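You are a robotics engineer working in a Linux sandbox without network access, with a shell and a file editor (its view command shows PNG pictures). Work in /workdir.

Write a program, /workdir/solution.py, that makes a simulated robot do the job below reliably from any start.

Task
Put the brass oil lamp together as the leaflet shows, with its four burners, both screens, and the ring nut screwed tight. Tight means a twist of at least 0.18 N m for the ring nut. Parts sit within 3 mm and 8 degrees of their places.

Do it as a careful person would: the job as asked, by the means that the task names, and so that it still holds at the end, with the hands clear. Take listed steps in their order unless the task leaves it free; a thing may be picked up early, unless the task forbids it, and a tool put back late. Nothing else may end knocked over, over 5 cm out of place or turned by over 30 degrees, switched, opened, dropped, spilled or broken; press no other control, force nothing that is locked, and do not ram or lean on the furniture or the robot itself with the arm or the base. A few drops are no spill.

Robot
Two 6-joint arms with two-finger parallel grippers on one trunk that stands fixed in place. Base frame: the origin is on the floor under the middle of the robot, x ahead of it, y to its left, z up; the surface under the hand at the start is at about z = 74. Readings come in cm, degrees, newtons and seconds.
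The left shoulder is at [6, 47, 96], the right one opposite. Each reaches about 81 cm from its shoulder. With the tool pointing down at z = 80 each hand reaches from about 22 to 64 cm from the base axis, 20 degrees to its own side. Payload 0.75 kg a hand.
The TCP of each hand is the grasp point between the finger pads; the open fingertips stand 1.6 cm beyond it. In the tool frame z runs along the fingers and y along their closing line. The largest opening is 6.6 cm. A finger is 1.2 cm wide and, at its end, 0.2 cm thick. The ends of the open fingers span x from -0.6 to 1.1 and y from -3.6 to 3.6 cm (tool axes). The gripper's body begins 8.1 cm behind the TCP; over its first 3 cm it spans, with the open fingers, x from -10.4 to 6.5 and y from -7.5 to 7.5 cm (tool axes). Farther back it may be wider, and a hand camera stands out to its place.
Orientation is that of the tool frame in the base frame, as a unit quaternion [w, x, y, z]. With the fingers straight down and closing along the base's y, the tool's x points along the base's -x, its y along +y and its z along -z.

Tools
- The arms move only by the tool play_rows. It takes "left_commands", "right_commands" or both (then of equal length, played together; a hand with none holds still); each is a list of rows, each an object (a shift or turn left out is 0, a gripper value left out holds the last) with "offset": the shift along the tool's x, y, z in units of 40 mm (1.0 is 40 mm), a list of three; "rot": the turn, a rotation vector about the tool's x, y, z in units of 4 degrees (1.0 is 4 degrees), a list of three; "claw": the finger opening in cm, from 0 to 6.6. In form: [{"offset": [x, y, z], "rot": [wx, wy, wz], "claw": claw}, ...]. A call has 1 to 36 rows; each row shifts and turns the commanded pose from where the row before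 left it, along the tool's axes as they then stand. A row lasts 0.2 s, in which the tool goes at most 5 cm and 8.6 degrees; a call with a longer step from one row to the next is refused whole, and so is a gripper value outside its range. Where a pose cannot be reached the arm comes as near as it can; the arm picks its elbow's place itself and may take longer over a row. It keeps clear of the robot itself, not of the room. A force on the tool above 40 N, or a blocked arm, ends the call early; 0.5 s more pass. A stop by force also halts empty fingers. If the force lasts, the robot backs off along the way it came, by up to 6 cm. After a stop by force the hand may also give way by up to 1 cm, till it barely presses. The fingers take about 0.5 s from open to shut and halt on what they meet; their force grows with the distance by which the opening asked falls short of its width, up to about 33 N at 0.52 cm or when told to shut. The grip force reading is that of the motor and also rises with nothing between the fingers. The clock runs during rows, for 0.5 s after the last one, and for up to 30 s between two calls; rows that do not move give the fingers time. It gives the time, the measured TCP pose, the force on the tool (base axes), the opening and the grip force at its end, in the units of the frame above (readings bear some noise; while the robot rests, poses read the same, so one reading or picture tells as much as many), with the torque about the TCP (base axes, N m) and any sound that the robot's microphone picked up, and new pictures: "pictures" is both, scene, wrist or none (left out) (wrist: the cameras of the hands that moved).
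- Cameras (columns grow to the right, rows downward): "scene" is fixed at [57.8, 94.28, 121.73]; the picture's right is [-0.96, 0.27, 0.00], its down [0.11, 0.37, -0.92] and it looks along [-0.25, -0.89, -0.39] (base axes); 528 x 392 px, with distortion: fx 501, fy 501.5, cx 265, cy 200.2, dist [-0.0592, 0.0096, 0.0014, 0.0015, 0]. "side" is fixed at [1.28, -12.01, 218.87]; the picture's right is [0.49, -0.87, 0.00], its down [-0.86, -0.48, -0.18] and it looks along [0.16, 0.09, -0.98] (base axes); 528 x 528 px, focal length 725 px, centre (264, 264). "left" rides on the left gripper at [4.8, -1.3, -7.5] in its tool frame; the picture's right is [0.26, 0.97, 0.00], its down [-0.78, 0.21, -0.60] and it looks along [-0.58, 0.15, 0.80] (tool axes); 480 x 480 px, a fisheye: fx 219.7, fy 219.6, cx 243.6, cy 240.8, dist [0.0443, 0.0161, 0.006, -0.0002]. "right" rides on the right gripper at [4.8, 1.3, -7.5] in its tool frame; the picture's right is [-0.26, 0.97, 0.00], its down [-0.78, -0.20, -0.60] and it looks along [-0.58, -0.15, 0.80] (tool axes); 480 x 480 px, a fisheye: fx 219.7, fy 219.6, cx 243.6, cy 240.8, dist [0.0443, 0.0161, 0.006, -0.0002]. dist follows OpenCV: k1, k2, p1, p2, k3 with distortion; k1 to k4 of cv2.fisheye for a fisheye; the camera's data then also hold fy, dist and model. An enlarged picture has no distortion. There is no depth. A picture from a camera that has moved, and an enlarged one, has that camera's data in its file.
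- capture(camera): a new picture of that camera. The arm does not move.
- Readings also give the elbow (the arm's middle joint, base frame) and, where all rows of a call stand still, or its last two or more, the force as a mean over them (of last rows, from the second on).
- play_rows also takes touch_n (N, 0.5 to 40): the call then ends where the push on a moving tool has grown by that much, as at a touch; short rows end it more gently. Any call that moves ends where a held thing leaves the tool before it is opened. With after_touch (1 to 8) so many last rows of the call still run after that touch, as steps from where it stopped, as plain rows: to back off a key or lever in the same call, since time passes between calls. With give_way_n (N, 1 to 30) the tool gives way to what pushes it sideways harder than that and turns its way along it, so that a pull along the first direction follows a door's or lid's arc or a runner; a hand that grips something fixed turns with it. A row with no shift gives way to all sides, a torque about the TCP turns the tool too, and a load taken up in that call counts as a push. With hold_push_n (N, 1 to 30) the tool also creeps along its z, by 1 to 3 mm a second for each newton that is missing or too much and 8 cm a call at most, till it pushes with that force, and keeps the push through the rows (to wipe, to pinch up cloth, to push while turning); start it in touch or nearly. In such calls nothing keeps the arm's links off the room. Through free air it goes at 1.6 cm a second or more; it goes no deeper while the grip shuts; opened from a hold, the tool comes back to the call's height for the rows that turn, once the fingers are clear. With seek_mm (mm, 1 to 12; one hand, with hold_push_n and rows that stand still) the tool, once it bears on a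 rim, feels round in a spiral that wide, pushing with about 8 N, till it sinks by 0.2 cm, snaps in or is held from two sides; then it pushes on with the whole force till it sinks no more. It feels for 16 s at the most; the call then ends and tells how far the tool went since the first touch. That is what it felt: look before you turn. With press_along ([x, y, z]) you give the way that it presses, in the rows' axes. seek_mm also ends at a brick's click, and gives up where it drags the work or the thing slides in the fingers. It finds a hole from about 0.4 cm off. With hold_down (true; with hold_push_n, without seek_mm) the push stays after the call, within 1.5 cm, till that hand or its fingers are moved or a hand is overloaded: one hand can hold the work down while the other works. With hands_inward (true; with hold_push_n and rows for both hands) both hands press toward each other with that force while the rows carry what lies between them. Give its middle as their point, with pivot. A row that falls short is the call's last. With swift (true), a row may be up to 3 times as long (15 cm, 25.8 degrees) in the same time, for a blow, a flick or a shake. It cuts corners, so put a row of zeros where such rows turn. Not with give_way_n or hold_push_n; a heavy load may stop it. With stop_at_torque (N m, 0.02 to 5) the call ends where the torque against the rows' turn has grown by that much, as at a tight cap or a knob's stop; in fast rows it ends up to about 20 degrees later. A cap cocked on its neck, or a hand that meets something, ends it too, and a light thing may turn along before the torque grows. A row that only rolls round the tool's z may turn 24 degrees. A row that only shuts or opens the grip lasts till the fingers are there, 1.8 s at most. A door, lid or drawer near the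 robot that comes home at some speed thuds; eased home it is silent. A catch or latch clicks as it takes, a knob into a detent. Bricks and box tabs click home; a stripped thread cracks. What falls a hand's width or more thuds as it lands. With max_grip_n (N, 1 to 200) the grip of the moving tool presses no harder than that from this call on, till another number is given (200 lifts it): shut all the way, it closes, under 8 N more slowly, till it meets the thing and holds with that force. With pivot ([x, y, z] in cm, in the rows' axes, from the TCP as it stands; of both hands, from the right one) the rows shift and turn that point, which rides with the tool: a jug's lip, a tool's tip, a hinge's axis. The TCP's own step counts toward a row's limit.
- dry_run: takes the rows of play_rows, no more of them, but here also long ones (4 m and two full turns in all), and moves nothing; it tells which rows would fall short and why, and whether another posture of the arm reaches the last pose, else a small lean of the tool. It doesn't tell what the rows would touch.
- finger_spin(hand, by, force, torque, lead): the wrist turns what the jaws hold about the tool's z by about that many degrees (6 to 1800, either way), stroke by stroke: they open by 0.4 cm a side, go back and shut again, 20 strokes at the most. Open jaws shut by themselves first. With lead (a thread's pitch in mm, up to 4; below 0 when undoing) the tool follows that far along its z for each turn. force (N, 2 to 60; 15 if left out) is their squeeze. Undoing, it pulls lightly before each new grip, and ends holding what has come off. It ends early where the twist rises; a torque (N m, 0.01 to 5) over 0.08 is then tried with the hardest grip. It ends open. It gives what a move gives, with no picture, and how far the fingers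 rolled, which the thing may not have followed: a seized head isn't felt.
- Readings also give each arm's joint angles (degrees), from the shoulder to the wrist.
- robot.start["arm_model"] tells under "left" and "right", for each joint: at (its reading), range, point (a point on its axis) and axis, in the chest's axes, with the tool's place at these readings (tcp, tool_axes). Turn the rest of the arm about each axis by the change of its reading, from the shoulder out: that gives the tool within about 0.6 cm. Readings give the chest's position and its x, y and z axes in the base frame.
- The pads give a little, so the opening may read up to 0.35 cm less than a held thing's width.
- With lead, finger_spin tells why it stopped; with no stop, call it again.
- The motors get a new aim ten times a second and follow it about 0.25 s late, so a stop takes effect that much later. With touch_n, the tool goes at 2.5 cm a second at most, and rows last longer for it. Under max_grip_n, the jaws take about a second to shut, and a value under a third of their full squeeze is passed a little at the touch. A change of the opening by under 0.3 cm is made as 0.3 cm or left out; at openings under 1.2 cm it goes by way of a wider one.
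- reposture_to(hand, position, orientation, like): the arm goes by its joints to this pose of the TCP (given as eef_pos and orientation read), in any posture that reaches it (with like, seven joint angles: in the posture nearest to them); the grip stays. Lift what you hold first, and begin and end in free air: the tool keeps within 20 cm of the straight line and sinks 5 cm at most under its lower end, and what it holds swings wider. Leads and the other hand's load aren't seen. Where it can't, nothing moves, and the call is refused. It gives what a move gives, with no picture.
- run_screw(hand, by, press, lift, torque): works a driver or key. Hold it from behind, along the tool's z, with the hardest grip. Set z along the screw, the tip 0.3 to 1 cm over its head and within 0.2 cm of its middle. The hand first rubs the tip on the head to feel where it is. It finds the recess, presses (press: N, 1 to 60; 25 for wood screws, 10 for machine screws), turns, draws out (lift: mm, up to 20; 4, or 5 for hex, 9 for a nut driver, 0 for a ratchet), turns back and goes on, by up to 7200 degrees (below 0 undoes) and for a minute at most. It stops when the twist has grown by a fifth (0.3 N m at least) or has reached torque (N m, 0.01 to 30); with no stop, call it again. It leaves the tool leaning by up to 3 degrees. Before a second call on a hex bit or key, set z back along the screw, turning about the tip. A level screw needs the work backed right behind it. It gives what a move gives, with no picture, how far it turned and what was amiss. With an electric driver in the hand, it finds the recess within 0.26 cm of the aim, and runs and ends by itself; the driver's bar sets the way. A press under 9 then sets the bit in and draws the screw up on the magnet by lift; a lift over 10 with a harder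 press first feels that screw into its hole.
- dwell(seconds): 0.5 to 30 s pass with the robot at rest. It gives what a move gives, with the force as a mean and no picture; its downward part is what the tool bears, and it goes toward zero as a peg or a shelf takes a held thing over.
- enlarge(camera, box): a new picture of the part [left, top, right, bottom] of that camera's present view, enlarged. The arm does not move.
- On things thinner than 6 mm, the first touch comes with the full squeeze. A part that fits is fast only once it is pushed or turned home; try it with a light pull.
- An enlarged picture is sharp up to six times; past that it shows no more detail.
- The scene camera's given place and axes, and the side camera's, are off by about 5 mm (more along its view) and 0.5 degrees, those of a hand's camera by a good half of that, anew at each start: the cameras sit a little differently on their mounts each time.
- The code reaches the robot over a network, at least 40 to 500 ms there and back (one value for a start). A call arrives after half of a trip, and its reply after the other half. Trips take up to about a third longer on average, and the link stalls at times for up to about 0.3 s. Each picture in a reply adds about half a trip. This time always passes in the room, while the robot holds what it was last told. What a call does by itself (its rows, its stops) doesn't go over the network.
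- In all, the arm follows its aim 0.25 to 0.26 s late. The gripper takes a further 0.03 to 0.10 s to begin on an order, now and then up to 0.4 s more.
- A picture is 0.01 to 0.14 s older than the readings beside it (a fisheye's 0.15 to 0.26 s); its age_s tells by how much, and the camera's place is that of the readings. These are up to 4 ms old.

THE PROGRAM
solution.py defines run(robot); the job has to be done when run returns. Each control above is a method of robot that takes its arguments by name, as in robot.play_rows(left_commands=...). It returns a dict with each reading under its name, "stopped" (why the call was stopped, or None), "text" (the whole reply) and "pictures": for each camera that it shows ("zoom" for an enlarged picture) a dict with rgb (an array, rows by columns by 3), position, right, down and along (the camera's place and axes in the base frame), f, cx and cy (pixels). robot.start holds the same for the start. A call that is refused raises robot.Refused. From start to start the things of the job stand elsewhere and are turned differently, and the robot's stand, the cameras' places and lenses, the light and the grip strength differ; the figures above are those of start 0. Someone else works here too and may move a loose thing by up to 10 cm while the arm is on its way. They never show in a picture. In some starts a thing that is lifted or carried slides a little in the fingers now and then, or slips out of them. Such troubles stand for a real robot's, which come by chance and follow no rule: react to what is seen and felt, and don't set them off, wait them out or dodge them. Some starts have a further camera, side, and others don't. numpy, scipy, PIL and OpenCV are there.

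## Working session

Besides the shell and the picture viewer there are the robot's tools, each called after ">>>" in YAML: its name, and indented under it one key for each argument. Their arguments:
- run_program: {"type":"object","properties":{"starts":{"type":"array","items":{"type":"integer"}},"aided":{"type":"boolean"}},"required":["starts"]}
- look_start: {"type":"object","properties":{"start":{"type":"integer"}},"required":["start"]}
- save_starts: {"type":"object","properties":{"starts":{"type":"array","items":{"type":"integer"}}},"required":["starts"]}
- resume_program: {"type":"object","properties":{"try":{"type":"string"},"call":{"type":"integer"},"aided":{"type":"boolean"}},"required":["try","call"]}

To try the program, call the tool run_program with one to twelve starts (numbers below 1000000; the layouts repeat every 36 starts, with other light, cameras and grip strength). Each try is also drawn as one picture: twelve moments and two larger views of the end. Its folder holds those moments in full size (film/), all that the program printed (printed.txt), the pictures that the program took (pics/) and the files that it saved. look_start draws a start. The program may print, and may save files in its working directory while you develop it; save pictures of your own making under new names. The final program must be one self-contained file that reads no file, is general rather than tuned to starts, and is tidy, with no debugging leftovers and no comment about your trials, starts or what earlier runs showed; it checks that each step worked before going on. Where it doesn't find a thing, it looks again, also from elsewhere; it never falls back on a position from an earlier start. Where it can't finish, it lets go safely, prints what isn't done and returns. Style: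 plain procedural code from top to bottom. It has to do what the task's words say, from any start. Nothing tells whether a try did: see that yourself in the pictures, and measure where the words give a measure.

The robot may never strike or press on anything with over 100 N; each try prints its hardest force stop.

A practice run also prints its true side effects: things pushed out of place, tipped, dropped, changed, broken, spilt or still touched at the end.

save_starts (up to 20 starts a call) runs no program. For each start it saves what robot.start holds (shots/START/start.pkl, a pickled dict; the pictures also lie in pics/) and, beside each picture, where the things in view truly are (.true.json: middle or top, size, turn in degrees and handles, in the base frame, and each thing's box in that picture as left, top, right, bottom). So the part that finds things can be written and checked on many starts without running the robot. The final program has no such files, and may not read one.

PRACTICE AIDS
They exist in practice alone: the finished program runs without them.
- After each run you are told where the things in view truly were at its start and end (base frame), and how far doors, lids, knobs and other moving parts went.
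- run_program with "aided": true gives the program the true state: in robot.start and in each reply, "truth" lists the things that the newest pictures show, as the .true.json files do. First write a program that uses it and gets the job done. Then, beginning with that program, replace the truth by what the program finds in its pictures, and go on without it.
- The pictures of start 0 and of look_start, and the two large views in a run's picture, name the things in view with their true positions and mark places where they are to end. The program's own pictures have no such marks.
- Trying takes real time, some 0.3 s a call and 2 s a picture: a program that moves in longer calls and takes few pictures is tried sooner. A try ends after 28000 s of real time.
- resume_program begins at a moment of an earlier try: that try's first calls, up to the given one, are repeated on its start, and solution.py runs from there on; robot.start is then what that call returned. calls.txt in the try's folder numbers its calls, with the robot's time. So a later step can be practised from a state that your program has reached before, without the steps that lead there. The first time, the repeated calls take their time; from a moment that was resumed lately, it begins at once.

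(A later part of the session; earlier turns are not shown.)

```bash
cd /workdir; cat src/z_debug.py src/x_run.py; cat dev/ctx.sh dev/pic.py dev/grid.py; cat dev/replay.py; ls runs/022_start2 | head -30
```

```text
# ======================================================== development aids (not part of the final program)
import time as _time, pickle as _pickle, traceback as _tb
np.set_printoptions(precision=2, suppress=True, linewidth=200)
_D = {"n": 0, "log": open("log.txt", "w", buffering=1), "t": 0.0, "truth": {}, "pics": 0, "cpu": _time.process_time(), "fits": []}
def log(*a):
    print("%6.1f" % _D["t"], *a, file=_D["log"])
_note = note
def note(reply):
    _D["t"] = reply["t"]; _D["reply"] = reply
    if reply.get("stopped"): log("STOPPED", reply["stopped"])
    for w in ("thud", "click", "crack", "sound", "heard"):
        for l in reply["text"].split("\n"):
            if w in l.lower(): log("SOUND", l[:200])
    return _note(reply)
_KEY = {"lamp foot": "foot", "baluster stem": "stem", "drip dish": "dish", "oil font": "font", "copper lid": "lid", "screen bracket": "bracket",
        "ball spacer": "spacer", "ring nut": "nut", "wick burner": "burner", "green screen": "screen", "burner holder": "holder", "leaflet": "leaflet"}
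def _truth(name, truth):
    c = apply(pose_of(name), SHAPES[kind(name)]["middle"])
    ts = [t for t in truth or [] if _KEY.get(t["name"]) == kind(name)]
    if not ts: return ""
    t = min(ts, key=lambda t: length(np.array(t["centre"]) - c))
    return "true %s yaw %s tilt %s err %s" % (t["centre"], t["yaw"], t["tilt"], c - t["centre"])
class _Spy:
    def __init__(self, robot): self.r = robot; self.start = robot.start; self.Refused = robot.Refused
    def __getattr__(self, k):
        def call(**kw):
            r = getattr(self.r, k)(**kw); _D["calls"] = _D.get("calls", 0) + 1
            if k in ("capture", "enlarge"):
                _D["pics"] += 1; _D["truth"] = r.get("truth")
                for p in r["pictures"].values(): p["id"] = _D["pics"]; p["truth"] = r.get("truth")
            return r
        return call
_fit = fit
def fit(picture, name):
    r = _fit(picture, name); _D["n"] += 1
    im = picture["rgb"][..., ::-1].copy()
    if r is not None:
        for u in r["places"]: cv2.circle(im, tuple(np.round(u * 16).astype(int).tolist()), 12, (255, 0, 255) if sound(r) else (255, 255, 0), -1, cv2.LINE_AA, 4)
        r["name"] = name; r["truth"] = picture.get("truth")
    txt = "none" if r is None else "e%.2f f%.2f s%.1f n%d%s" % (r["edges"], r["filled"], r["surprise"], len(r["places"]), "" if sound(r) else " BAD")
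    cv2.putText(im, txt, (4, 470), 0, .55, (0, 255, 255), 1)
    cv2.imwrite("f%03d_%s.jpg" % (_D["n"], name.replace(" ", "")), im, [1, 88])
    log("  fit f%03d pic %d %s %s: %s" % (_D["n"], picture.get("id", 0), picture["hand"], name, txt))
    if _D.get("keep") and r is not None and sound(r) and name not in HANDS:
        _D["fits"].append((name, {k: picture[k] for k in ("id", "f", "cx", "cy", "hand")}, inverse(pose_of("camera " + picture["hand"])) @ pose_of(name), r["information"], r["pull"], ARMS[picture["hand"]]["joints"].copy()))
    return r
_believe = believe
def believe(r):
    n = r.get("name", ""); n = n if n in NODES and kind(n) in SHAPES else None
    a = pose_of(n) if n else None
    _believe(r)
    if n: d = difference(pose_of(n), a); log("     -> %s at %s moved %s %s" % (n, pose_of(n)[:3, 3], d[:3], np.degrees(d[3:])), _truth(n, r["truth"]))
def report(truth=None):
    for h in HANDS:
        sd = np.sqrt(np.diag(COVARIANCE))
        log(h, "offsets", np.degrees(ARMS[h]["offsets"]), "sd", np.degrees(sd[NODES["joints " + h]["index"]]), "mount", NODES["camera " + h]["pose"][:3, 3], sd[NODES["camera " + h]["index"]][:3], "lag", np.degrees(ARMS[h]["lag"]).round(2).tolist())
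    for n in things():
        M = pose_of(n); log(n, M[:3, 3], "yaw %.1f tilt %.1f" % (np.degrees(np.arctan2(M[1, 0], M[0, 0])), np.degrees(np.arccos(min(1, M[2, 2])))), "LOST" * (n in LOST), _truth(n, truth))
def all_truth(robot):
    return [t for c in ("side", "scene") if c in robot.start["pictures"] for t in robot.capture(camera=c).get("truth") or []]
def save_state(tag):
    _pickle.dump((NODES, {h: {k: v for k, v in a.items()} for h, a in ARMS.items()}, COVARIANCE, LOST, _D.get("calls", 0), DONE), open("state_%s.pkl" % tag, "wb"))
    log("STATE", tag, "call", _D.get("calls", 0))
def load_state(path):
    n, a, c, l, calls, done = _pickle.load(open(path, "rb")); DONE.update(done)
    NODES.update(n); ARMS.update(a); COVARIANCE[:] = c; LOST.update(l); _D["calls"] = calls
_jaws = jaws
def jaws(robot, hand, width, **k):
    r = _jaws(robot, hand, width, **k); log("  jaws", hand, width, "->", r[hand + "_gripper_width"], r[hand + "_gripper_force"], r[hand + "_wrist_force"]); return r
_follow = follow
def follow(robot, hand, path, speed, claw=None, free=True, **k):
    r = _follow(robot, hand, path, speed, claw, free, **k); T = pose_of(hand); d = difference(T, tool_at(hand, path[-1]))
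    log("  move", hand, "call", _D.get("calls", 0), T[:3, 3], "az %.0f tilt %.0f" % (heading(T[:3, 2]), angle_between(T[:3, 2], np.array([0, 0, -1.0]))), "miss", d[:3], "%.1f" % np.degrees(length(d[3:])), "F", r[hand + "_wrist_force"], "w", r[hand + "_gripper_width"]); return r
def _traced(fn):
    def wrapped(*a, **k):
        log(">", fn.__name__, *[x for x in a if isinstance(x, (str, int, float))])
        try: return fn(*a, **k)
        except Trouble as e: log("<", fn.__name__, "TROUBLE", e); raise
    return wrapped
for _n in ("scan", "move", "screw", "watch", "insert", "set_down", "let_go", "search", "grasp", "slide_foot", "find_again", "free_hand", "inspect", "confirm", "lose", "take_command", "check_lamp"):
    if _n in globals(): globals()[_n] = _traced(globals()[_n])
_off_goal = off_goal
def off_goal(name, target):
    o = _off_goal(name, target); log("  off", name, o[:3], np.degrees(o[3:])); return o
_stroke = stroke
def stroke(robot, hand):
    o = difference(pose_of(hand), on_ring(hand)); r = _stroke(robot, hand)
    log("  stroke: hand off", o[:3], "nut above home %.2f" % (NODES["nut"]["pose"][2, 3] - NUT_HOME), r); return r
_roll = roll
def roll(robot, hand, degrees, *a, **k):
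    r = _roll(robot, hand, degrees, *a, **k)
    if degrees > 0: log("  roll %.0f" % degrees, r[hand + "_torque"], r[hand + "_gripper_width"])
    return r
_lamp_site = lamp_site
def lamp_site():
    r = _lamp_site(); log("site", r, "foot", pose_of("foot")[:3, 3]); return r
_work_on = work_on
def work_on(robot, name):
    _D["step"] = _D.get("step", 0) + 1
    if name != "survey": save_state("%02d%s" % (_D["step"], name.replace(" ", "")))
    log("== work_on", name, "cpu %.0f" % (_time.process_time() - _D["cpu"]))
    try: _work_on(robot, name)
    except Trouble as e: log("== TROUBLE", e); raise
    if name == "survey": report(robot.start.get("truth"))
_run = run
def run(robot):
    robot = _Spy(robot)
    try: _run(robot)
    except Exception: print(_tb.format_exc()[-700:]); log(_tb.format_exc())
    report(all_truth(robot))
    print("t", _D["t"], "pics", _D["pics"], "cpu %.0f" % (_time.process_time() - _D["cpu"]))
#!/bin/bash
# ctx.sh run pattern nth before after
f=/workdir/runs/$1/log.txt; n=$(grep -n "$2" $f | sed -n "${3:-1}p" | cut -d: -f1)
sed -n "$((n-${4:-20})),$((n+${5:-0}))p" $f | cut -c1-${W:-150}
from lib import *
import glob
def pic(run,i,hand='left'):
    fs=[f for f in sorted(glob.glob(f'/workdir/runs/{run}/pics/*.json'),key=lambda f:int(os.path.basename(f).split('_')[0])) if 'true' not in f and not os.path.basename(f).startswith('000')]
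    d=json.load(open(fs[i-1])); d['rgb']=cv2.imread(fs[i-1][:-4]+'png')[...,::-1].copy(); return prepared(d,hand)
import sys,cv2,numpy as np
# grid.py out ncols scale files...
out=sys.argv[1]; n=int(sys.argv[2]); sc=float(sys.argv[3])
ims=[]
for f in sys.argv[4:]:
    im=cv2.imread(f); im=cv2.resize(im,None,fx=sc,fy=sc,interpolation=cv2.INTER_AREA if sc<1 else cv2.INTER_CUBIC)
    cv2.putText(im,f.split('/')[-1][:-4],(4,14),0,0.45,(0,255,255),1); ims.append(im)
H=max(i.shape[0] for i in ims); W=max(i.shape[1] for i in ims)
ims=[cv2.copyMakeBorder(i,0,H-i.shape[0],0,W-i.shape[1],0) for i in ims]
while len(ims)%n: ims.append(ims[0]*0)
cv2.imwrite(out,np.vstack([np.hstack(ims[i:i+n]) for i in range(0,len(ims),n)]))
from lib import *
import glob
class Fake:
    """Plays back the pictures of a run; an enlargement is the recorded one, from the same place, that lies nearest."""
    def __init__(s,run):
        s.pics=[]; n=int(run.split('start')[1]); s.start=load(n)
        for f in sorted(glob.glob(f'/workdir/runs/{run}/pics/*.json')):
            if 'true' in f or os.path.basename(f).startswith('000'): continue
            d=json.load(open(f)); d['file']=f[:-4]+'png'; s.pics.append(d)
        s.mount={h:inverse(read_tool(s.start,h))@camera_pose(s.start['pictures'][h]) for h in HANDS}; s.r=dict(s.start)
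    def pic(s,i):
        d=dict(s.pics[i-1]); d['rgb']=cv2.imread(d['file'])[...,::-1].copy(); return d
    def goto(s,i,hand):
        p=s.pic(i); T=camera_pose(p)@inverse(s.mount[hand]); x,y,z,w=Rotation.from_matrix(T[:3,:3]).as_quat()
        s.r[hand+'_eef_pos']=T[:3,3]; s.r[hand+'_orientation']=[w,x,y,z]; note(s.r); return prepared(p,hand)
calls.txt
f001_left.jpg
f002_left.jpg
f003_right.jpg
f004_right.jpg
f005_dishguess.jpg
f006_footguess.jpg
f007_burnerguess.jpg
f008_burnerguess.jpg
f009_spacerguess.jpg
f010_stemguess.jpg
f011_stemguess.jpg
f012_spacerguess.jpg
f013_burnerguess.jpg
f014_burnerguess.jpg
f015_burnerguess.jpg
f016_burnerguess.jpg
f017_lidguess.jpg
f018_nutguess.jpg
f019_spacerguess.jpg
f020_spacerguess.jpg
f021_spacerguess.jpg
f022_spacerguess.jpg
f023_burnerguess.jpg
f024_spacerguess.jpg
f025_spacerguess.jpg
f026_burnerguess.jpg
f027_burnerguess.jpg
f028_burnerguess.jpg
f029_burnerguess.jpg
```

```bash
cd /workdir; grep -n "work_on\|TROUBLE" runs/022_start2/log.txt | cut -c1-120 | tail -32; n=$(grep -n "f498" runs/022_start2/log.txt | head -1 | cut -d: -f1); sed -n "$((n-12)),$((n+75))p" runs/022_start2/log.txt | cut -c1-190
```

```text
1406: 852.0 == work_on nut cpu 197
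1493: 919.1 < confirm TROUBLE the nut is not in its place
1494: 919.1 < insert TROUBLE the nut is not in its place
1495: 919.1 < move TROUBLE the nut is not in its place
1496: 919.1 == TROUBLE the nut is not in its place
1504: 925.5 == work_on nut cpu 204
1562:1013.2 < search TROUBLE not found: nut
1563:1013.2 == TROUBLE not found: nut
1571:1019.6 == work_on nut cpu 215
1629:1104.8 < search TROUBLE not found: nut
1630:1104.8 == TROUBLE not found: nut
1638:1111.2 == work_on nut cpu 226
1696:1197.1 < search TROUBLE not found: nut
1697:1197.1 == TROUBLE not found: nut
1705:1203.8 == work_on nut cpu 238
1763:1290.0 < search TROUBLE not found: nut
1764:1290.0 == TROUBLE not found: nut
1772:1296.5 == work_on nut cpu 249
1830:1382.7 < search TROUBLE not found: nut
1831:1382.7 == TROUBLE not found: nut
1839:1389.1 == work_on nut cpu 261
1897:1475.1 < search TROUBLE not found: nut
1898:1475.1 == TROUBLE not found: nut
1906:1481.5 == work_on nut cpu 273
1964:1569.9 < search TROUBLE not found: nut
1965:1569.9 == TROUBLE not found: nut
1973:1576.4 == work_on nut cpu 286
2031:1664.2 < search TROUBLE not found: nut
2032:1664.2 == TROUBLE not found: nut
2040:1670.5 == work_on nut cpu 300
2098:1758.9 < search TROUBLE not found: nut
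2099:1758.9 == TROUBLE not found: nut
 847.5   move right call 626 [ 49.26 -20.49  76.59] az -15 tilt 35 miss [-0.06 -0.1   0.01] 0.4 F [-7.6, -7.0, 4.4] w 3.95
 848.9   move right call 627 [ 49.42 -20.36  76.03] az -14 tilt 36 miss [0.1  0.03 0.24] 0.2 F [-7.8, -7.9, 6.0] w 3.95
 848.9 > let_go right nut
 849.9   jaws right 5.23 -> 5.26 0.2 [-6.9, -5.5, 7.4]
 852.0   move right call 629 [ 47.27 -19.5   79.43] az -13 tilt 36 miss [0.07 0.06 0.06] 0.6 F [8.6, 8.0, -7.6] w 5.25
 852.0   fit f497 pic 339 right nut: e0.77 f0.92 s1.7 n204
 852.0      -> nut at [ 47.39 -17.53  75.48] moved [ 0.06 -0.01  0.02] [ 2.3  -1.52  9.15] true [49.9, -19.6, 74.9] yaw 42.0 tilt 102 err [-0.52 -0.1  -0.04]
 852.0 STATE 17nut call 630
 852.0 == work_on nut cpu 197
 852.0 > move nut
 852.0 > grasp nut
 858.2   move right call 631 [ 50.51 -21.21  82.04] az 133 tilt 40 miss [-0.17 -0.11 -0.23] 0.2 F [-14.3, -4.0, 3.0] w 6.25
 858.2   fit f498 pic 340 right nut: e0.81 f0.98 s0.6 n392
 858.2      -> nut at [ 47.5  -17.58  75.46] moved [ 0.1  -0.05 -0.02] [-0.91 -0.73 -0.23] true [49.9, -19.6, 74.9] yaw 42.0 tilt 102 err [-0.41 -0.17  0.  ]
 860.5   move right call 633 [ 50.83 -21.17  79.88] az 132 tilt 39 miss [ 0.08 -0.02  0.03] 0.2 F [-8.7, -2.7, 3.8] w 6.25
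 862.3   move right call 634 [ 50.95 -21.08  77.98] az 132 tilt 38 miss [0.21 0.07 0.13] 0.6 F [-7.3, -3.8, 3.2] w 6.25
 862.3   fit f499 pic 341 right nut: e0.80 f0.96 s0.7 n271
 862.3      -> nut at [ 47.51 -17.57  75.47] moved [0.01 0.01 0.01] [-0.09 -0.14  0.11] true [49.9, -19.6, 74.9] yaw 42.0 tilt 102 err [-0.4  -0.16  0.02]
 864.2   move right call 636 [ 50.76 -21.18  76.4 ] az 133 tilt 39 miss [-0.01 -0.04  0.03] 0.2 F [-10.3, -4.4, 4.2] w 6.25
 864.2   fit f500 pic 342 right nut: e0.79 f0.96 s0.3 n269
 864.2      -> nut at [ 47.51 -17.57  75.47] moved [ 0. -0.  0.] [ 0.07 -0.17 -0.01] true [49.9, -19.6, 74.9] yaw 42.0 tilt 102 err [-0.4  -0.16  0.02]
 865.9   move right call 638 [ 50.65 -21.19  75.68] az 133 tilt 39 miss [-0.12 -0.05 -0.09] 0.4 F [-11.8, -5.6, 4.2] w 6.25
 866.9   move right call 639 [ 50.81 -21.12  75.38] az 132 tilt 39 miss [ 0.04  0.02 -0.04] 0.1 F [-14.2, -5.1, 5.1] w 6.25
 868.5   jaws right 0 -> 4.08 20.3 [-16.5, -5.0, 6.0]
 870.9   move right call 641 [ 50.95 -21.    79.42] az 131 tilt 39 miss [0.06 0.06 0.06] 0.4 F [20.0, 5.9, -7.4] w 4.08
 870.9   fit f501 pic 343 right nut: e0.80 f0.98 s0.8 n230
 870.9      -> nut at [ 47.67 -17.45  79.54] moved [-0.01 -0.02  0.01] [ 0.06  0.45 -0.46] true [50.0, -19.5, 78.9] yaw 42.0 tilt 101 err [-0.35 -0.14  0.07]
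 880.6   move right call 644 [ 37.19   9.49 103.05] az 13 tilt 63 miss [-0.08 -0.06  0.17] 0.6 F [-1.5, -7.9, 1.0] w 4.08
 880.6   fit f502 pic 344 right nut: e0.82 f0.92 s0.4 n243
 880.6      -> nut at [38.02  9.64 98.29] moved [ 0.01 -0.   -0.  ] [-0.02 -0.19 -0.07] true [38.1, 9.9, 101.3] yaw 105.0 tilt 0 err [-0.1  -0.28 -0.01]
 880.6 > insert right nut
 880.6 > watch left
 885.1   move left call 646 [ 36.89  18.46 100.62] az -75 tilt 40 miss [ 0.06 -0.   -0.1 ] 0.3 F [-5.6, 4.2, 0.5] w 6.55
 885.1 > check_lamp left
 885.1   fit f503 pic 345 left foot: e0.69 f0.93 s2.1 n96
 885.1      -> foot at [38.11  9.73 74.01] moved [ 0.07  0.08 -0.  ] [-0.01 -0.    0.  ] true [38.2, 9.9, 84.5] yaw 169.0 tilt 0 err [-0.09 -0.16  0.06]
 885.1   fit f504 pic 346 right foot: e0.60 f0.94 s3.4 n26
 885.1      -> foot at [38.29  9.48 74.01] moved [ 0.18 -0.25  0.  ] [ 0.01  0.01 -0.  ] true [38.2, 9.9, 84.5] yaw 169.0 tilt 0 err [ 0.09 -0.42  0.06]
 885.1   fit f505 pic 346 right nut: e0.84 f0.96 s0.1 n265
 885.1      -> nut at [37.83  9.85 97.98] moved [-0. -0.  0.] [-0.03  0.02 -0.01] true [38.1, 9.9, 101.3] yaw 105.0 tilt 0 err [-0.29 -0.07 -0.31]
 885.1   fit f506 pic 347 left foot: e0.35 f0.68 s1.8 n36 BAD
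 885.1   fit f507 pic 347 left nut: e0.64 f0.52 s6.1 n191 BAD
 888.0   move right call 650 [ 37.42   9.36 100.95] az 12 tilt 62 miss [-0.13 -0.01 -0.35] 0.4 F [-0.9, -1.3, 2.4] w 4.08
 888.0   fit f508 pic 348 right foot: e0.21 f0.40 s0.5 n33 BAD
 888.0   fit f509 pic 348 right nut: e0.84 f0.95 s0.2 n344
 888.0      -> nut at [38.18  9.43 96.18] moved [-0. -0.  0.] [-0.02  0.02 -0.03] true [38.5, 9.5, 99.4] yaw 105.0 tilt 1 err [-0.32 -0.05 -0.22]
 888.0   fit f510 pic 349 left foot: e0.59 f0.99 s2.8 n42
 888.0      -> foot at [38.27  9.44 74.  ] moved [-0.02 -0.04 -0.  ] [-0.01 -0.01  0.  ] true [38.2, 9.9, 84.5] yaw 169.0 tilt 0 err [ 0.08 -0.45  0.05]
 888.0   fit f511 pic 349 left nut: e0.57 f0.56 s10.1 n241 BAD
 889.8   move right call 653 [ 37.52   9.31 100.31] az 12 tilt 62 miss [-0.   -0.03 -0.32] 0.3 F [1.6, 5.9, 3.2] w 4.08
 889.8   fit f512 pic 350 right foot: e0.32 f0.41 s0.7 n24 BAD
 889.8   fit f513 pic 350 right nut: e0.84 f0.93 s0.2 n375
 889.8      -> nut at [38.29  9.4  95.54] moved [ 0. -0. -0.] [-0.01 -0.05 -0.04] true [38.6, 9.5, 98.8] yaw 105.0 tilt 1 err [-0.31 -0.09 -0.25]
 889.8   fit f514 pic 351 left foot: e0.56 f0.98 s0.6 n32
 889.8      -> foot at [38.26  9.44 74.  ] moved [-0.01 -0.   -0.  ] [-0. -0.  0.] true [38.2, 9.9, 84.5] yaw 169.0 tilt 0 err [ 0.07 -0.45  0.05]
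 889.8   fit f515 pic 351 left nut: e0.57 f0.59 s8.5 n126 BAD
 891.8   move right call 656 [ 37.55   9.34 100.27] az 13 tilt 62 miss [ 0.03 -0.    0.04] 0.3 F [3.7, 18.8, -1.1] w 4.08
 891.8   fit f516 pic 352 right foot: e0.18 f0.45 s0.7 n23 BAD
 891.8   fit f517 pic 352 right nut: e0.83 f0.94 s0.1 n374
 891.8      -> nut at [38.31  9.44 95.5 ] moved [ 0.  0. -0.] [-0.   -0.05 -0.03] true [38.6, 9.6, 98.8] yaw 105.0 tilt 1 err [-0.29 -0.16 -0.29]
 891.8   fit f518 pic 353 left foot: e0.59 f0.99 s0.4 n30
 891.8      -> foot at [38.26  9.44 74.  ] moved [-0.  0. -0.] [-0. -0.  0.] true [38.2, 9.9, 84.5] yaw 169.0 tilt 0 err [ 0.07 -0.45  0.05]
 891.8   fit f519 pic 353 left nut: e0.58 f0.61 s8.2 n125 BAD
 891.8   off nut [ 0.04 -0.01  1.11] [-0.12  0.01  0.22]
 894.3   move right call 659 [37.53  9.26 99.51] az 13 tilt 62 miss [ 0.01 -0.08  0.22] 0.1 F [1.8, 3.9, 3.7] w 4.08
 894.3   fit f520 pic 354 right foot: none
 894.3   fit f521 pic 354 right nut: e0.82 f0.93 s0.2 n200
 894.3      -> nut at [38.29  9.37 94.74] moved [ 0. -0.  0.] [ 0.   -0.05 -0.03] true [38.6, 9.5, 98.0] yaw 105.0 tilt 1 err [-0.31 -0.13 -0.26]
 894.3   fit f522 pic 355 left foot: none
 894.3   fit f523 pic 355 left nut: e0.59 f0.64 s6.8 n135 BAD
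 894.3   off nut [ 0.02 -0.09  0.35] [-0.01  0.03 -0.  ]
 896.3   move right call 662 [37.56  9.28 99.29] az 13 tilt 62 miss [ 0.04 -0.06  0.12] 0.3 F [-0.6, -5.9, 2.3] w 4.08
 896.3   fit f524 pic 356 right foot: none
 896.3   fit f525 pic 356 right nut: e0.84 f0.94 s0.1 n198
 896.3      -> nut at [38.33  9.37 94.51] moved [ 0. -0. -0.] [-0.01 -0.01 -0.  ] true [38.6, 9.5, 97.8] yaw 105.0 tilt 1 err [-0.28 -0.12 -0.28]
 896.3   fit f526 pic 357 left foot: none
 896.3   fit f527 pic 357 left nut: e0.60 f0.65 s6.3 n128 BAD
 896.3   off nut [ 0.05 -0.08  0.13] [-0.26 -0.12 -0.03]
 896.3 > let_go right nut
 898.1   jaws right 5.23 -> 5.19 0.3 [-1.8, -9.3, 0.4]
 900.1 SOUND heard: thud
 900.1 SOUND heard: thud
 900.1   move right call 666 [ 34.2    8.56 101.37] az 13 tilt 62 miss [0.08 0.03 0.22] 0.0 F [4.1, 19.9, -0.2] w 5.17
 900.1 > confirm nut
 900.1   fit f528 pic 358 left nut: e0.08 f0.11 s0.8 n180 BAD
 900.1   fit f529 pic 359 right nut: e0.17 f0.07 s1.0 n237 BAD
 906.6   move right call 669 [ 30.14 -42.17 105.87] az 0 tilt 10 miss [ 0.02 -0.07 -0.15] 0.1 F [8.4, 2.6, 5.6] w 6.58
 906.6 > watch left
```

```bash
cd /workdir; r=runs/022_start2; python dev/grid.py dev/g.png 4 0.8 $r/f503* $r/f504* $r/f505* $r/f506* $r/f507* $r/f508* $r/f510* $r/f511* $r/f516* $r/f518* $r/f519* $r/f527*
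```

```text
(no output)
```

View /workdir/dev/g.png

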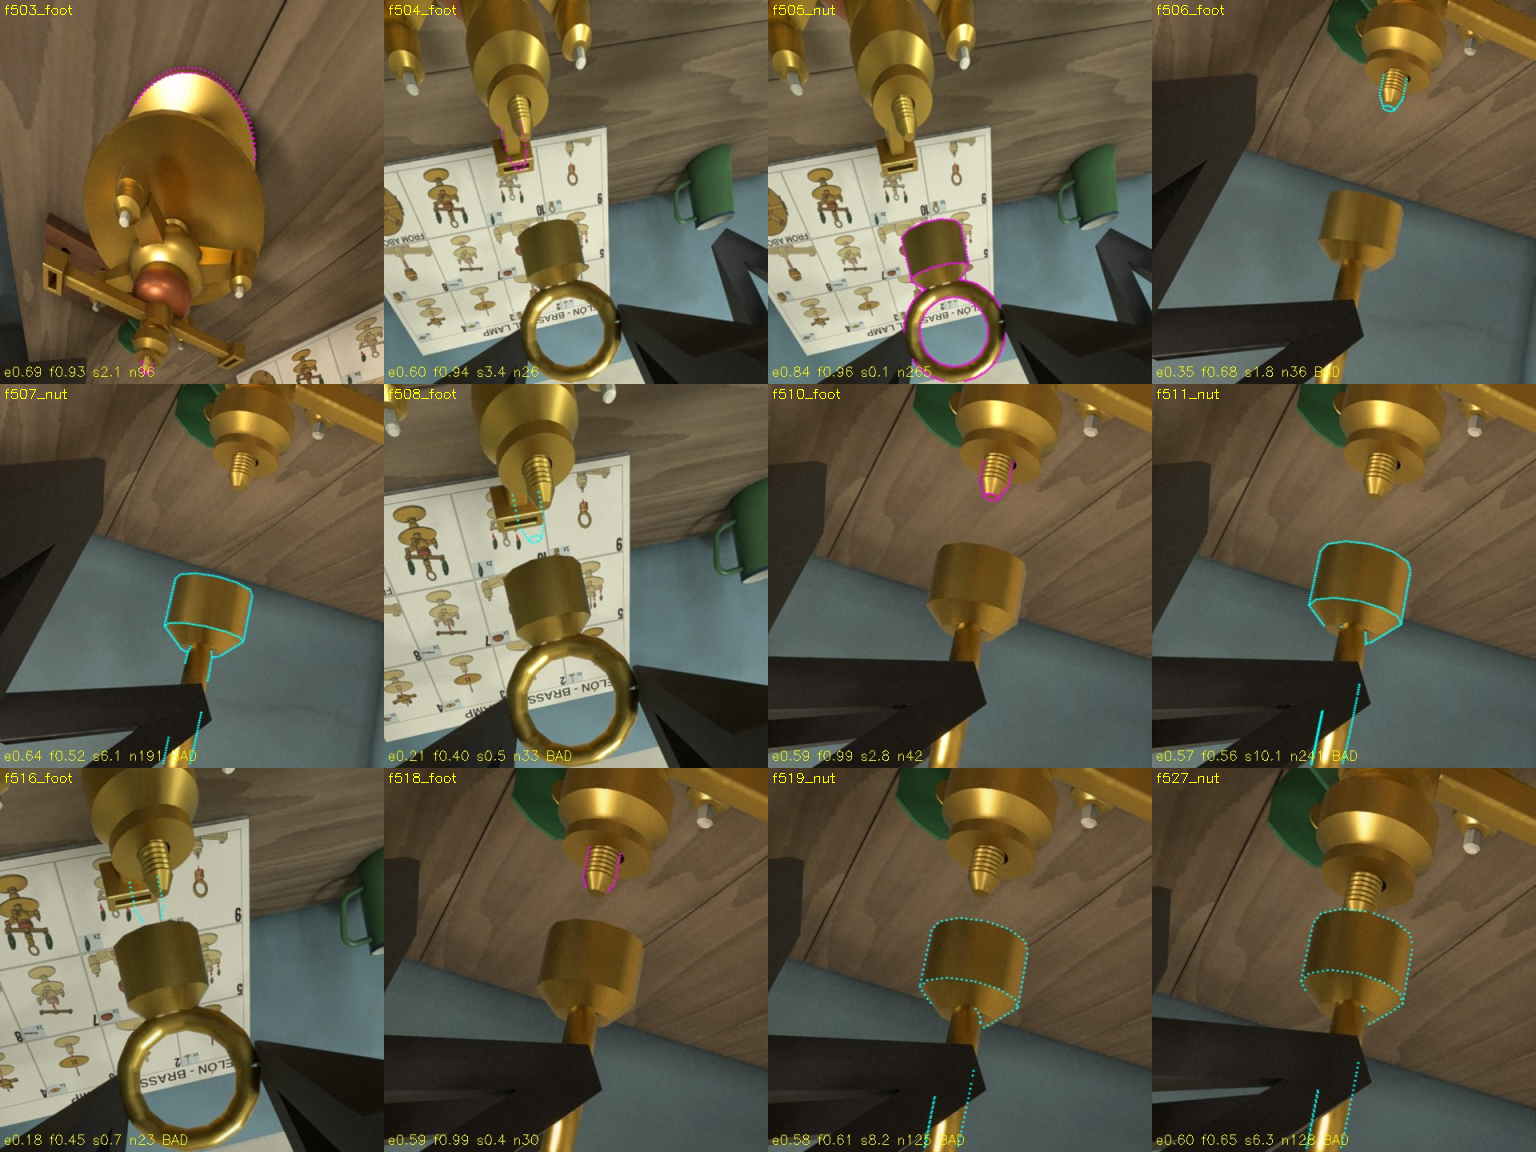

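```bash
cd /workdir; for s in 6 7 8; do echo "--- $s"; grep -n "== \|STOPPED\|SOUND" runs/022_start$s/log.txt | cut -c1-140 | head -60; done
```

```text
--- 6
1:   0.0 == work_on survey cpu 0
119:  70.6 == work_on foot cpu 15
143: 102.0 == work_on foot cpu 19
146: 102.0 == work_on stem cpu 21
165: 127.2 STOPPED stopped in row 9 (right hand): the held thing left the tool; the commanded pose is now the measured one
166: 127.2 SOUND heard: thud
167: 127.2 SOUND heard: thud
170: 127.2 == TROUBLE the arm was stopped: stopped in row 9 (right hand): the held thing left the tool; the commanded pose is now the measur
177: 132.1 == work_on stem cpu 26
188: 138.9 == work_on stem cpu 27
322: 206.6 == work_on dish cpu 34
440: 272.4 == work_on font cpu 43
466: 307.8 == TROUBLE the grip on the font is amiss
474: 314.5 == work_on font cpu 51
486: 327.3 == TROUBLE the font is not between the fingers
494: 334.2 == work_on font cpu 57
534: 357.1 == work_on font cpu 66
686: 428.7 == work_on burner 1 cpu 81
781: 480.3 == work_on burner 1 cpu 88
876: 532.0 == work_on burner 1 cpu 96
1002: 596.2 == work_on burner 4 cpu 106
1097: 650.0 == work_on lid cpu 115
1203: 707.9 == work_on bracket cpu 122
1336: 800.9 == work_on spacer cpu 161
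1499: 874.5 == TROUBLE the spacer doesn't sit right
1507: 882.1 == work_on spacer cpu 172
1612: 932.9 == work_on nut cpu 181
1638: 963.9 == TROUBLE the grip on the nut is amiss
1646: 970.2 == work_on nut cpu 186
1666: 992.9 STOPPED stopped in row 6 (right hand): the held thing left the tool; the commanded pose is now the measured one
1669: 992.9 == TROUBLE the arm was stopped: stopped in row 6 (right hand): the held thing left the tool; the commanded pose is now the measu
1676: 997.5 == work_on nut cpu 190
1695:1010.0 == work_on nut cpu 192
1728:1054.6 == work_on nut cpu 199
1869:1121.7 == work_on tightening cpu 211
1986:1317.8 STOPPED stopped in row 10 (left hand): the torque grew by the amount asked; the commanded pose is now the measured one
2001:1327.5 == work_on screen 1 cpu 218
2124:1383.4 == work_on screen 2 cpu 227
2475:1506.7 == work_on inspection cpu 256
--- 7
1:   0.0 == work_on survey cpu 0
124:  64.1 == work_on foot cpu 19
152: 101.9 == work_on foot cpu 25
155: 101.9 == work_on stem cpu 27
317: 185.2 == work_on dish cpu 52
582: 298.3 == work_on font cpu 72
703: 363.0 == work_on burner 1 cpu 87
803: 418.3 == work_on burner 1 cpu 95
904: 470.7 == work_on burner 2 cpu 104
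930: 498.0 == TROUBLE the burner 2 has slipped
945: 516.0 == work_on burner 2 cpu 107
1040: 561.9 == work_on burner 3 cpu 115
1163: 614.0 == work_on lid cpu 125
1262: 661.2 == TROUBLE the lid has slipped
1278: 684.4 == work_on lid cpu 133
1393: 730.5 == work_on bracket cpu 142
1405: 746.3 == TROUBLE the bracket is not between the fingers
1413: 752.5 == work_on bracket cpu 145
1436: 764.2 == work_on bracket cpu 149
1533: 812.0 == work_on spacer cpu 156
1561: 842.2 == TROUBLE there is no free way for the left arm
1576: 858.5 == work_on spacer cpu 161
1603: 878.4 == TROUBLE there is no free way for the left arm
1618: 894.8 == work_on spacer cpu 164
1645: 914.2 == TROUBLE there is no free way for the left arm
1660: 930.6 == work_on spacer cpu 169
1687: 950.2 == TROUBLE there is no free way for the left arm
1702: 966.5 == work_on spacer cpu 173
1729: 985.9 == TROUBLE there is no free way for the left arm
1744:1002.0 == work_on spacer cpu 176
1871:1050.0 == work_on nut cpu 187
1960:1105.9 == work_on tightening cpu 196
2075:1293.8 STOPPED stopped in row 18 (right hand): the torque grew by the amount asked; the commanded pose is now the measured one
2090:1302.6 == work_on screen 1 cpu 205
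2241:1356.8 == work_on screen 2 cpu 215
2364:1412.6 == work_on inspection cpu 225
--- 8
1:   0.0 == work_on survey cpu 0
131:  71.9 == work_on foot cpu 19
167: 122.9 == work_on foot cpu 32
200: 161.9 == work_on foot cpu 44
224: 191.6 == work_on foot cpu 51
227: 191.6 == work_on stem cpu 54
361: 272.7 == work_on dish cpu 66
500: 355.5 == work_on font cpu 78
624: 421.9 == work_on burner 1 cpu 92
650: 451.7 == TROUBLE the grip on the burner 3 is amiss
658: 458.0 == work_on burner 1 cpu 94
753: 504.3 == work_on burner 1 cpu 103
851: 555.8 == work_on burner 1 cpu 110
1007: 625.9 == work_on burner 1 cpu 123
1133: 684.8 == work_on lid cpu 132
1145: 699.0 == TROUBLE the lid is not between the fingers
1153: 705.1 == work_on lid cpu 133
1165: 712.1 == TROUBLE the lid is not between the fingers
1173: 718.3 == work_on lid cpu 134
1185: 725.2 == TROUBLE the lid is not between the fingers
1193: 731.4 == work_on lid cpu 135
1205: 738.3 == TROUBLE the lid is not between the fingers
1213: 744.5 == work_on lid cpu 136
1225: 751.4 == TROUBLE the lid is not between the fingers
1233: 757.6 == work_on lid cpu 137
1245: 764.7 == TROUBLE the lid is not between the fingers
1253: 770.8 == work_on lid cpu 138
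1265: 778.1 == TROUBLE the lid is not between the fingers
1273: 784.4 == work_on lid cpu 139
1285: 791.6 == TROUBLE the lid is not between the fingers
1293: 797.8 == work_on lid cpu 140
1305: 804.8 == TROUBLE the lid is not between the fingers
1313: 811.0 == work_on lid cpu 141
1325: 818.2 == TROUBLE the lid is not between the fingers
1333: 824.5 == work_on lid cpu 142
1345: 831.4 == TROUBLE the lid is not between the fingers
1353: 837.7 == work_on lid cpu 143
1365: 845.2 == TROUBLE the lid is not between the fingers
```

```bash
cd /workdir; f=runs/022_start6/log.txt; sed -n '160,187p;440,486p' $f | cut -c1-175; echo ......; sed -n '1470,1512p' $f | cut -c1-175
```

```text
 119.0   move right call 96 [34.04 16.19 76.89] az 30 tilt 55 miss [ 0.03 -0.03 -0.01] 0.2 F [-0.4, 1.3, 2.8] w 5.58
 120.6   jaws right 0 -> 3.47 33.5 [0.8, 8.2, 3.9]
 123.1   move right call 98 [34.08 16.13 80.72] az 30 tilt 55 miss [ 0.   -0.03 -0.16] 0.4 F [6.1, 22.0, -10.7] w 3.47
 123.1   fit f059 pic 62 right stem: e0.65 f0.81 s0.3 n264
 123.1      -> stem at [34.67 16.45 77.86] moved [0.02 0.   0.01] [ 0.17 -0.48  0.01] true [34.8, 16.4, 80.1] yaw 41.0 tilt 0 err [-0.15  0.05  0.01]
 127.2 STOPPED stopped in row 9 (right hand): the held thing left the tool; the commanded pose is now the measured one
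 127.2 SOUND heard: thud
 127.2 SOUND heard: thud
 127.2   move right call 100 [34.14 15.14 96.93] az 29 tilt 56 miss [-4.1   8.81 -4.02] 89.1 F [3.8, 11.7, 3.1] w 0.0
 127.2 < move TROUBLE the arm was stopped: stopped in row 9 (right hand): the held thing left the tool; the commanded pose is now the measured one
 127.2 == TROUBLE the arm was stopped: stopped in row 9 (right hand): the held thing left the tool; the commanded pose is now the measured one
 127.2 > free_hand right
 129.1   jaws right 3 -> 3.0 0.1 [-0.1, -3.3, -0.6]
 129.1 > lose stem
 131.2   move right call 102 [ 31.26  13.45 101.03] az 30 tilt 58 miss [ 0.   -0.04  1.87] 1.8 F [4.6, 20.2, 0.8] w 3.0
 131.2 > take_command right
 132.1 STATE 05stem call 103
 132.1 == work_on stem cpu 26
 132.1 > search
 137.8   move right call 104 [ 30.1  -41.97 105.95] az -0 tilt 10 miss [ 0.11  0.03 -0.04] 0.2 F [9.2, 3.4, 4.0] w 6.59
 138.9   move left call 105 [ 29.94  41.96 105.99] az 0 tilt 10 miss [-0.06 -0.04 -0.01] 0.3 F [-7.2, 1.8, -3.8] w 6.55
 138.9 > scan left
 138.9   fit f060 pic 64 left dish: e0.83 f1.00 s1.0 n267
 138.9      -> dish at [39.83 34.35 74.  ] moved [-0.01 -0.01 -0.  ] [-0.   -0.02 -0.  ] true [40.0, 34.2, 75.2] yaw 166.0 tilt 0 err [-0.17  0.15 -0.  ]
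 138.9   fit f061 pic 65 left lid: e0.78 f0.80 s1.3 n127
 138.9      -> lid at [60.74 36.23 74.  ] moved [-0.06  0.01 -0.  ] [ 0.   -0.01 -0.  ] true [60.8, 36.0, 74.9] yaw -68.0 tilt 0 err [-0.06  0.23 -0.  ]
 138.9   fit f062 pic 66 left stem guess: e0.73 f0.91 s2.9 n158
 138.9 STATE 06stem call 109
 272.4 == work_on font cpu 43
 272.4 > move font
 272.4 > grasp font
 284.5   move right call 208 [ 30.13 -41.79 105.8 ] az 1 tilt 10 miss [ 0.1   0.21 -0.17] 0.3 F [8.6, 2.1, 5.7] w 6.59
 289.1   move left call 209 [60.9  13.93 86.04] az -30 tilt 25 miss [-0.09 -0.07 -0.13] 0.3 F [-15.9, 9.4, 0.8] w 6.36
 289.1   fit f156 pic 122 left font: e0.80 f0.97 s0.1 n343
 289.1      -> font at [61.06 13.91 74.  ] moved [ 0.   -0.05 -0.  ] [ 0.   -0.   -0.04] true [61.1, 13.8, 76.1] yaw -90.0 tilt 0 err [-0.04  0.11 -0.  ]
 291.4   move left call 211 [61.04 14.06 83.7 ] az -29 tilt 25 miss [0.07 0.1  0.04] 0.5 F [3.0, -2.1, 3.8] w 6.36
 293.3   move left call 212 [60.9  14.08 81.69] az -30 tilt 25 miss [-0.07  0.11  0.02] 0.4 F [0.6, -0.1, 4.2] w 6.36
 293.3   fit f157 pic 123 left font: e0.78 f0.96 s0.3 n210
 293.3      -> font at [61.07 13.92 74.  ] moved [ 0.01  0.   -0.  ] [0.   0.   0.03] true [61.1, 13.8, 76.1] yaw -90.0 tilt 0 err [-0.03  0.12 -0.  ]
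 295.4   move left call 214 [60.9  13.98 80.02] az -30 tilt 25 miss [-0.07  0.01 -0.14] 0.5 F [-12.1, 7.0, 3.1] w 6.36
 295.4   fit f158 pic 124 left font: e0.79 f0.97 s0.5 n307
 295.4      -> font at [61.08 13.92 74.  ] moved [ 0.01 -0.    0.  ] [0.   0.   0.01] true [61.1, 13.8, 76.1] yaw -90.0 tilt 0 err [-0.02  0.12 -0.  ]
 296.8   move left call 216 [61.05 13.84 79.64] az -30 tilt 25 miss [ 0.07 -0.13  0.08] 0.3 F [3.3, -2.3, 3.5] w 6.36
 297.9   move left call 217 [61.03 13.89 79.41] az -31 tilt 25 miss [ 0.05 -0.08  0.2 ] 0.4 F [-2.2, 1.7, 2.5] w 6.36
 299.2   move left call 218 [60.98 14.02 80.2 ] az -30 tilt 25 miss [-0.    0.05  0.04] 0.3 F [10.0, -5.1, -4.7] w 6.36
 300.5   move left call 219 [60.9  13.96 79.37] az -30 tilt 25 miss [-0.08 -0.01 -0.19] 0.3 F [-14.6, 8.2, 3.6] w 6.36
 301.6   move left call 220 [61.1  13.92 79.35] az -30 tilt 25 miss [ 0.11 -0.05  0.14] 0.3 F [0.0, 0.0, 3.8] w 6.36
 302.8   move left call 221 [60.86 14.02 79.83] az -30 tilt 25 miss [-0.12  0.05 -0.33] 0.4 F [9.6, -6.3, -5.3] w 6.36
 303.9   move left call 222 [60.92 14.03 79.61] az -30 tilt 25 miss [-0.06  0.06  0.05] 0.3 F [-6.7, 2.7, 3.4] w 6.36
 305.0   move left call 223 [60.87 14.12 79.05] az -30 tilt 25 miss [-0.12  0.15 -0.16] 0.4 F [-16.7, 10.8, 1.8] w 6.36
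 306.5   move left call 224 [61.01 13.97 80.34] az -30 tilt 25 miss [ 0.03 -0.    0.18] 0.1 F [7.1, -4.1, -5.4] w 6.36
 307.8   jaws left 0 -> 0.0 26.2 [-1.4, 0.6, -6.0]
 307.8 < grasp TROUBLE the grip on the font is amiss
 307.8 < move TROUBLE the grip on the font is amiss
 307.8 == TROUBLE the grip on the font is amiss
 307.8 > free_hand left
 309.2   jaws left 3 -> 3.0 0.1 [-2.4, 2.9, -5.0]
 311.3   move left call 227 [59.86 14.46 84.45] az -30 tilt 26 miss [ 0.23 -0.21  0.22] 0.6 F [16.1, -10.6, -3.6] w 3.0
 311.3 > free_hand right
 312.2   jaws right 6.6 -> 6.59 0.2 [2.4, 0.5, -0.1]
 314.5   move right call 229 [ 29.31 -41.93 109.5 ] az 1 tilt 10 miss [ 0.02 -0.04 -0.18] 0.3 F [1.5, -0.4, -6.9] w 6.59
 314.5 STATE 09font call 229
 314.5 == work_on font cpu 51
 314.5 > move font
 314.5 > grasp font
 321.8   move right call 230 [ 30.   -42.07 106.21] az 0 tilt 10 miss [ 0.   -0.07  0.21] 0.1 F [0.2, 1.0, 5.4] w 6.59
 323.1   move left call 231 [60.72 13.91 85.9 ] az -30 tilt 25 miss [-0.26 -0.06 -0.26] 0.4 F [-17.9, 9.7, -0.2] w 6.4
 323.1   fit f159 pic 125 left font: e0.80 f0.97 s0.2 n343
 323.1      -> font at [61.07 13.9  74.  ] moved [-0.01 -0.02 -0.  ] [ 0.   -0.   -0.09] true [61.1, 13.8, 76.1] yaw -90.0 tilt 0 err [-0.03  0.1  -0.  ]
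 325.4   move left call 233 [60.91 13.94 83.48] az -31 tilt 25 miss [-0.06 -0.01 -0.18] 0.5 F [0.6, -1.3, 4.5] w 6.4
 327.3   move left call 234 [61.04 14.06 81.74] az -30 tilt 25 miss [0.07 0.11 0.08] 0.4 F [1.8, -0.2, 4.6] w 6.4
 327.3   fit f160 pic 126 left font: e0.10 f0.19 s1.5 n216 BAD
 327.3 < grasp TROUBLE the font is not between the fingers
 327.3 < move TROUBLE the font is not between the fingers
 327.3 == TROUBLE the font is not between the fingers
......
 866.5   fit f511 pic 347 right spacer: e0.72 f0.97 s0.2 n284
 866.5      -> spacer at [37.97  6.85 93.26] moved [-0. -0. -0.] [-0.01 -0.   -0.  ] true [38.0, 6.8, 94.3] yaw 18.0 tilt 0 err [-0.04  0.04  0.31]
 866.5   fit f512 pic 348 left foot: e0.71 f1.00 s0.3 n45
 866.5      -> foot at [37.97  6.81 73.99] moved [-0. -0. -0.] [-0.  0. -0.] true [37.9, 6.8, 84.5] yaw 9.0 tilt 0 err [0.06 0.02 0.04]
 866.5   fit f513 pic 348 left spacer: e0.73 f0.90 s0.2 n141
 866.5      -> spacer at [37.97  6.85 93.25] moved [-0.   -0.   -0.01] [-0.04  0.03 -0.  ] true [38.0, 6.8, 94.3] yaw 18.0 tilt 0 err [-0.04  0.04  0.3 ]
 866.5   off spacer [0.01 0.03 2.31] [ 0.25 -0.03 -0.07]
 869.7   move right call 632 [37.89  6.73 93.82] az 59 tilt 25 miss [0.01 0.03 0.27] 0.3 F [-1.6, -0.5, 3.3] w 2.69
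 869.7   fit f514 pic 349 right foot: e0.79 f0.99 s1.7 n76
 869.7      -> foot at [37.96  6.8  73.98] moved [-0.01 -0.01 -0.  ] [0. 0. 0.] true [37.9, 6.8, 84.5] yaw 9.0 tilt 0 err [0.05 0.01 0.03]
 869.7   fit f515 pic 349 right spacer: e0.64 f0.96 s0.2 n249
 869.7      -> spacer at [37.98  6.88 91.28] moved [-0. -0.  0.] [-0.09  0.05 -0.  ] true [38.0, 6.9, 92.3] yaw 18.0 tilt 0 err [-0.02 -0.02  0.33]
 869.7   fit f516 pic 350 left foot: e0.83 f0.95 s1.6 n37
 869.7      -> foot at [37.97  6.81 73.98] moved [ 0.    0.01 -0.  ] [-0. -0. -0.] true [37.9, 6.8, 84.5] yaw 9.0 tilt 0 err [0.06 0.01 0.03]
 869.7   fit f517 pic 350 left spacer: e0.64 f0.93 s0.9 n110
 869.7      -> spacer at [37.98  6.87 91.31] moved [ 0.   -0.    0.01] [ 0.15 -0.09 -0.  ] true [38.0, 6.9, 92.3] yaw 18.0 tilt 0 err [-0.02 -0.03  0.36]
 869.7   off spacer [0.03 0.06 0.36] [ 0.27 -0.06 -0.  ]
 869.7 > let_go right spacer
 872.2   jaws right 3.78 -> 3.78 0.0 [-1.5, -2.9, -0.6]
 874.5   move right call 636 [37.04  5.35 97.57] az 59 tilt 26 miss [0.03 0.07 0.07] 0.4 F [10.8, 17.9, 0.9] w 3.78
 874.5 > confirm spacer
 874.5   fit f518 pic 351 left spacer: e0.69 f0.94 s2.3 n173
 874.5      -> spacer at [37.97  6.82 91.24] moved [0.02 0.   0.3 ] [0.32 0.19 0.  ] true [38.0, 6.9, 92.3] yaw 18.0 tilt 0 err [-0.03 -0.09  0.29]
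 874.5   fit f519 pic 352 right spacer: e0.73 f0.98 s1.1 n223
 874.5      -> spacer at [37.96  6.84 91.29] moved [-0.01  0.02  0.04] [-0.26 -0.16 -0.  ] true [38.0, 6.9, 92.3] yaw 18.0 tilt 0 err [-0.04 -0.06  0.34]
 874.5   off spacer [0.02 0.02 0.34] [ 0.06  0.03 -0.  ]
 874.5 < confirm TROUBLE the spacer doesn't sit right
 874.5 < insert TROUBLE the spacer doesn't sit right
 874.5 < move TROUBLE the spacer doesn't sit right
 874.5 == TROUBLE the spacer doesn't sit right
 874.5 > free_hand left
 876.2   jaws left 6.6 -> 6.59 0.1 [-2.1, 1.1, 1.0]
 878.3   move left call 640 [ 31.41  20.67 105.36] az -60 tilt 39 miss [ 0.06 -0.16 -0.13] 0.2 F [1.5, -4.0, -6.3] w 6.59
 878.3 > free_hand right
 879.8   jaws right 4.779999999999999 -> 4.8 0.0 [0.2, 0.2, -0.4]
 882.1   move right call 642 [ 36.05   3.82 101.06] az 59 tilt 25 miss [-0.01  0.02 -0.05] 0.3 F [10.7, 17.6, 3.2] w 4.8
 882.1 STATE 19spacer call 642
 882.1 == work_on spacer cpu 172
 882.1 > move spacer
 882.1 > grasp spacer
 889.1   move right call 643 [ 29.86 -42.04 105.75] az -0 tilt 10 miss [-0.07 -0.06 -0.1 ] 0.3 F [9.7, 2.1, 4.4] w 6.59
 891.7   move left call 644 [ 37.85   7.   100.86] az -46 tilt 29 miss [ 0.06 -0.04  0.1 ] 0.6 F [-4.1, 6.3, -1.2] w 4.8
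 891.7   fit f520 pic 353 left spacer: e0.74 f0.99 s0.6 n155
```

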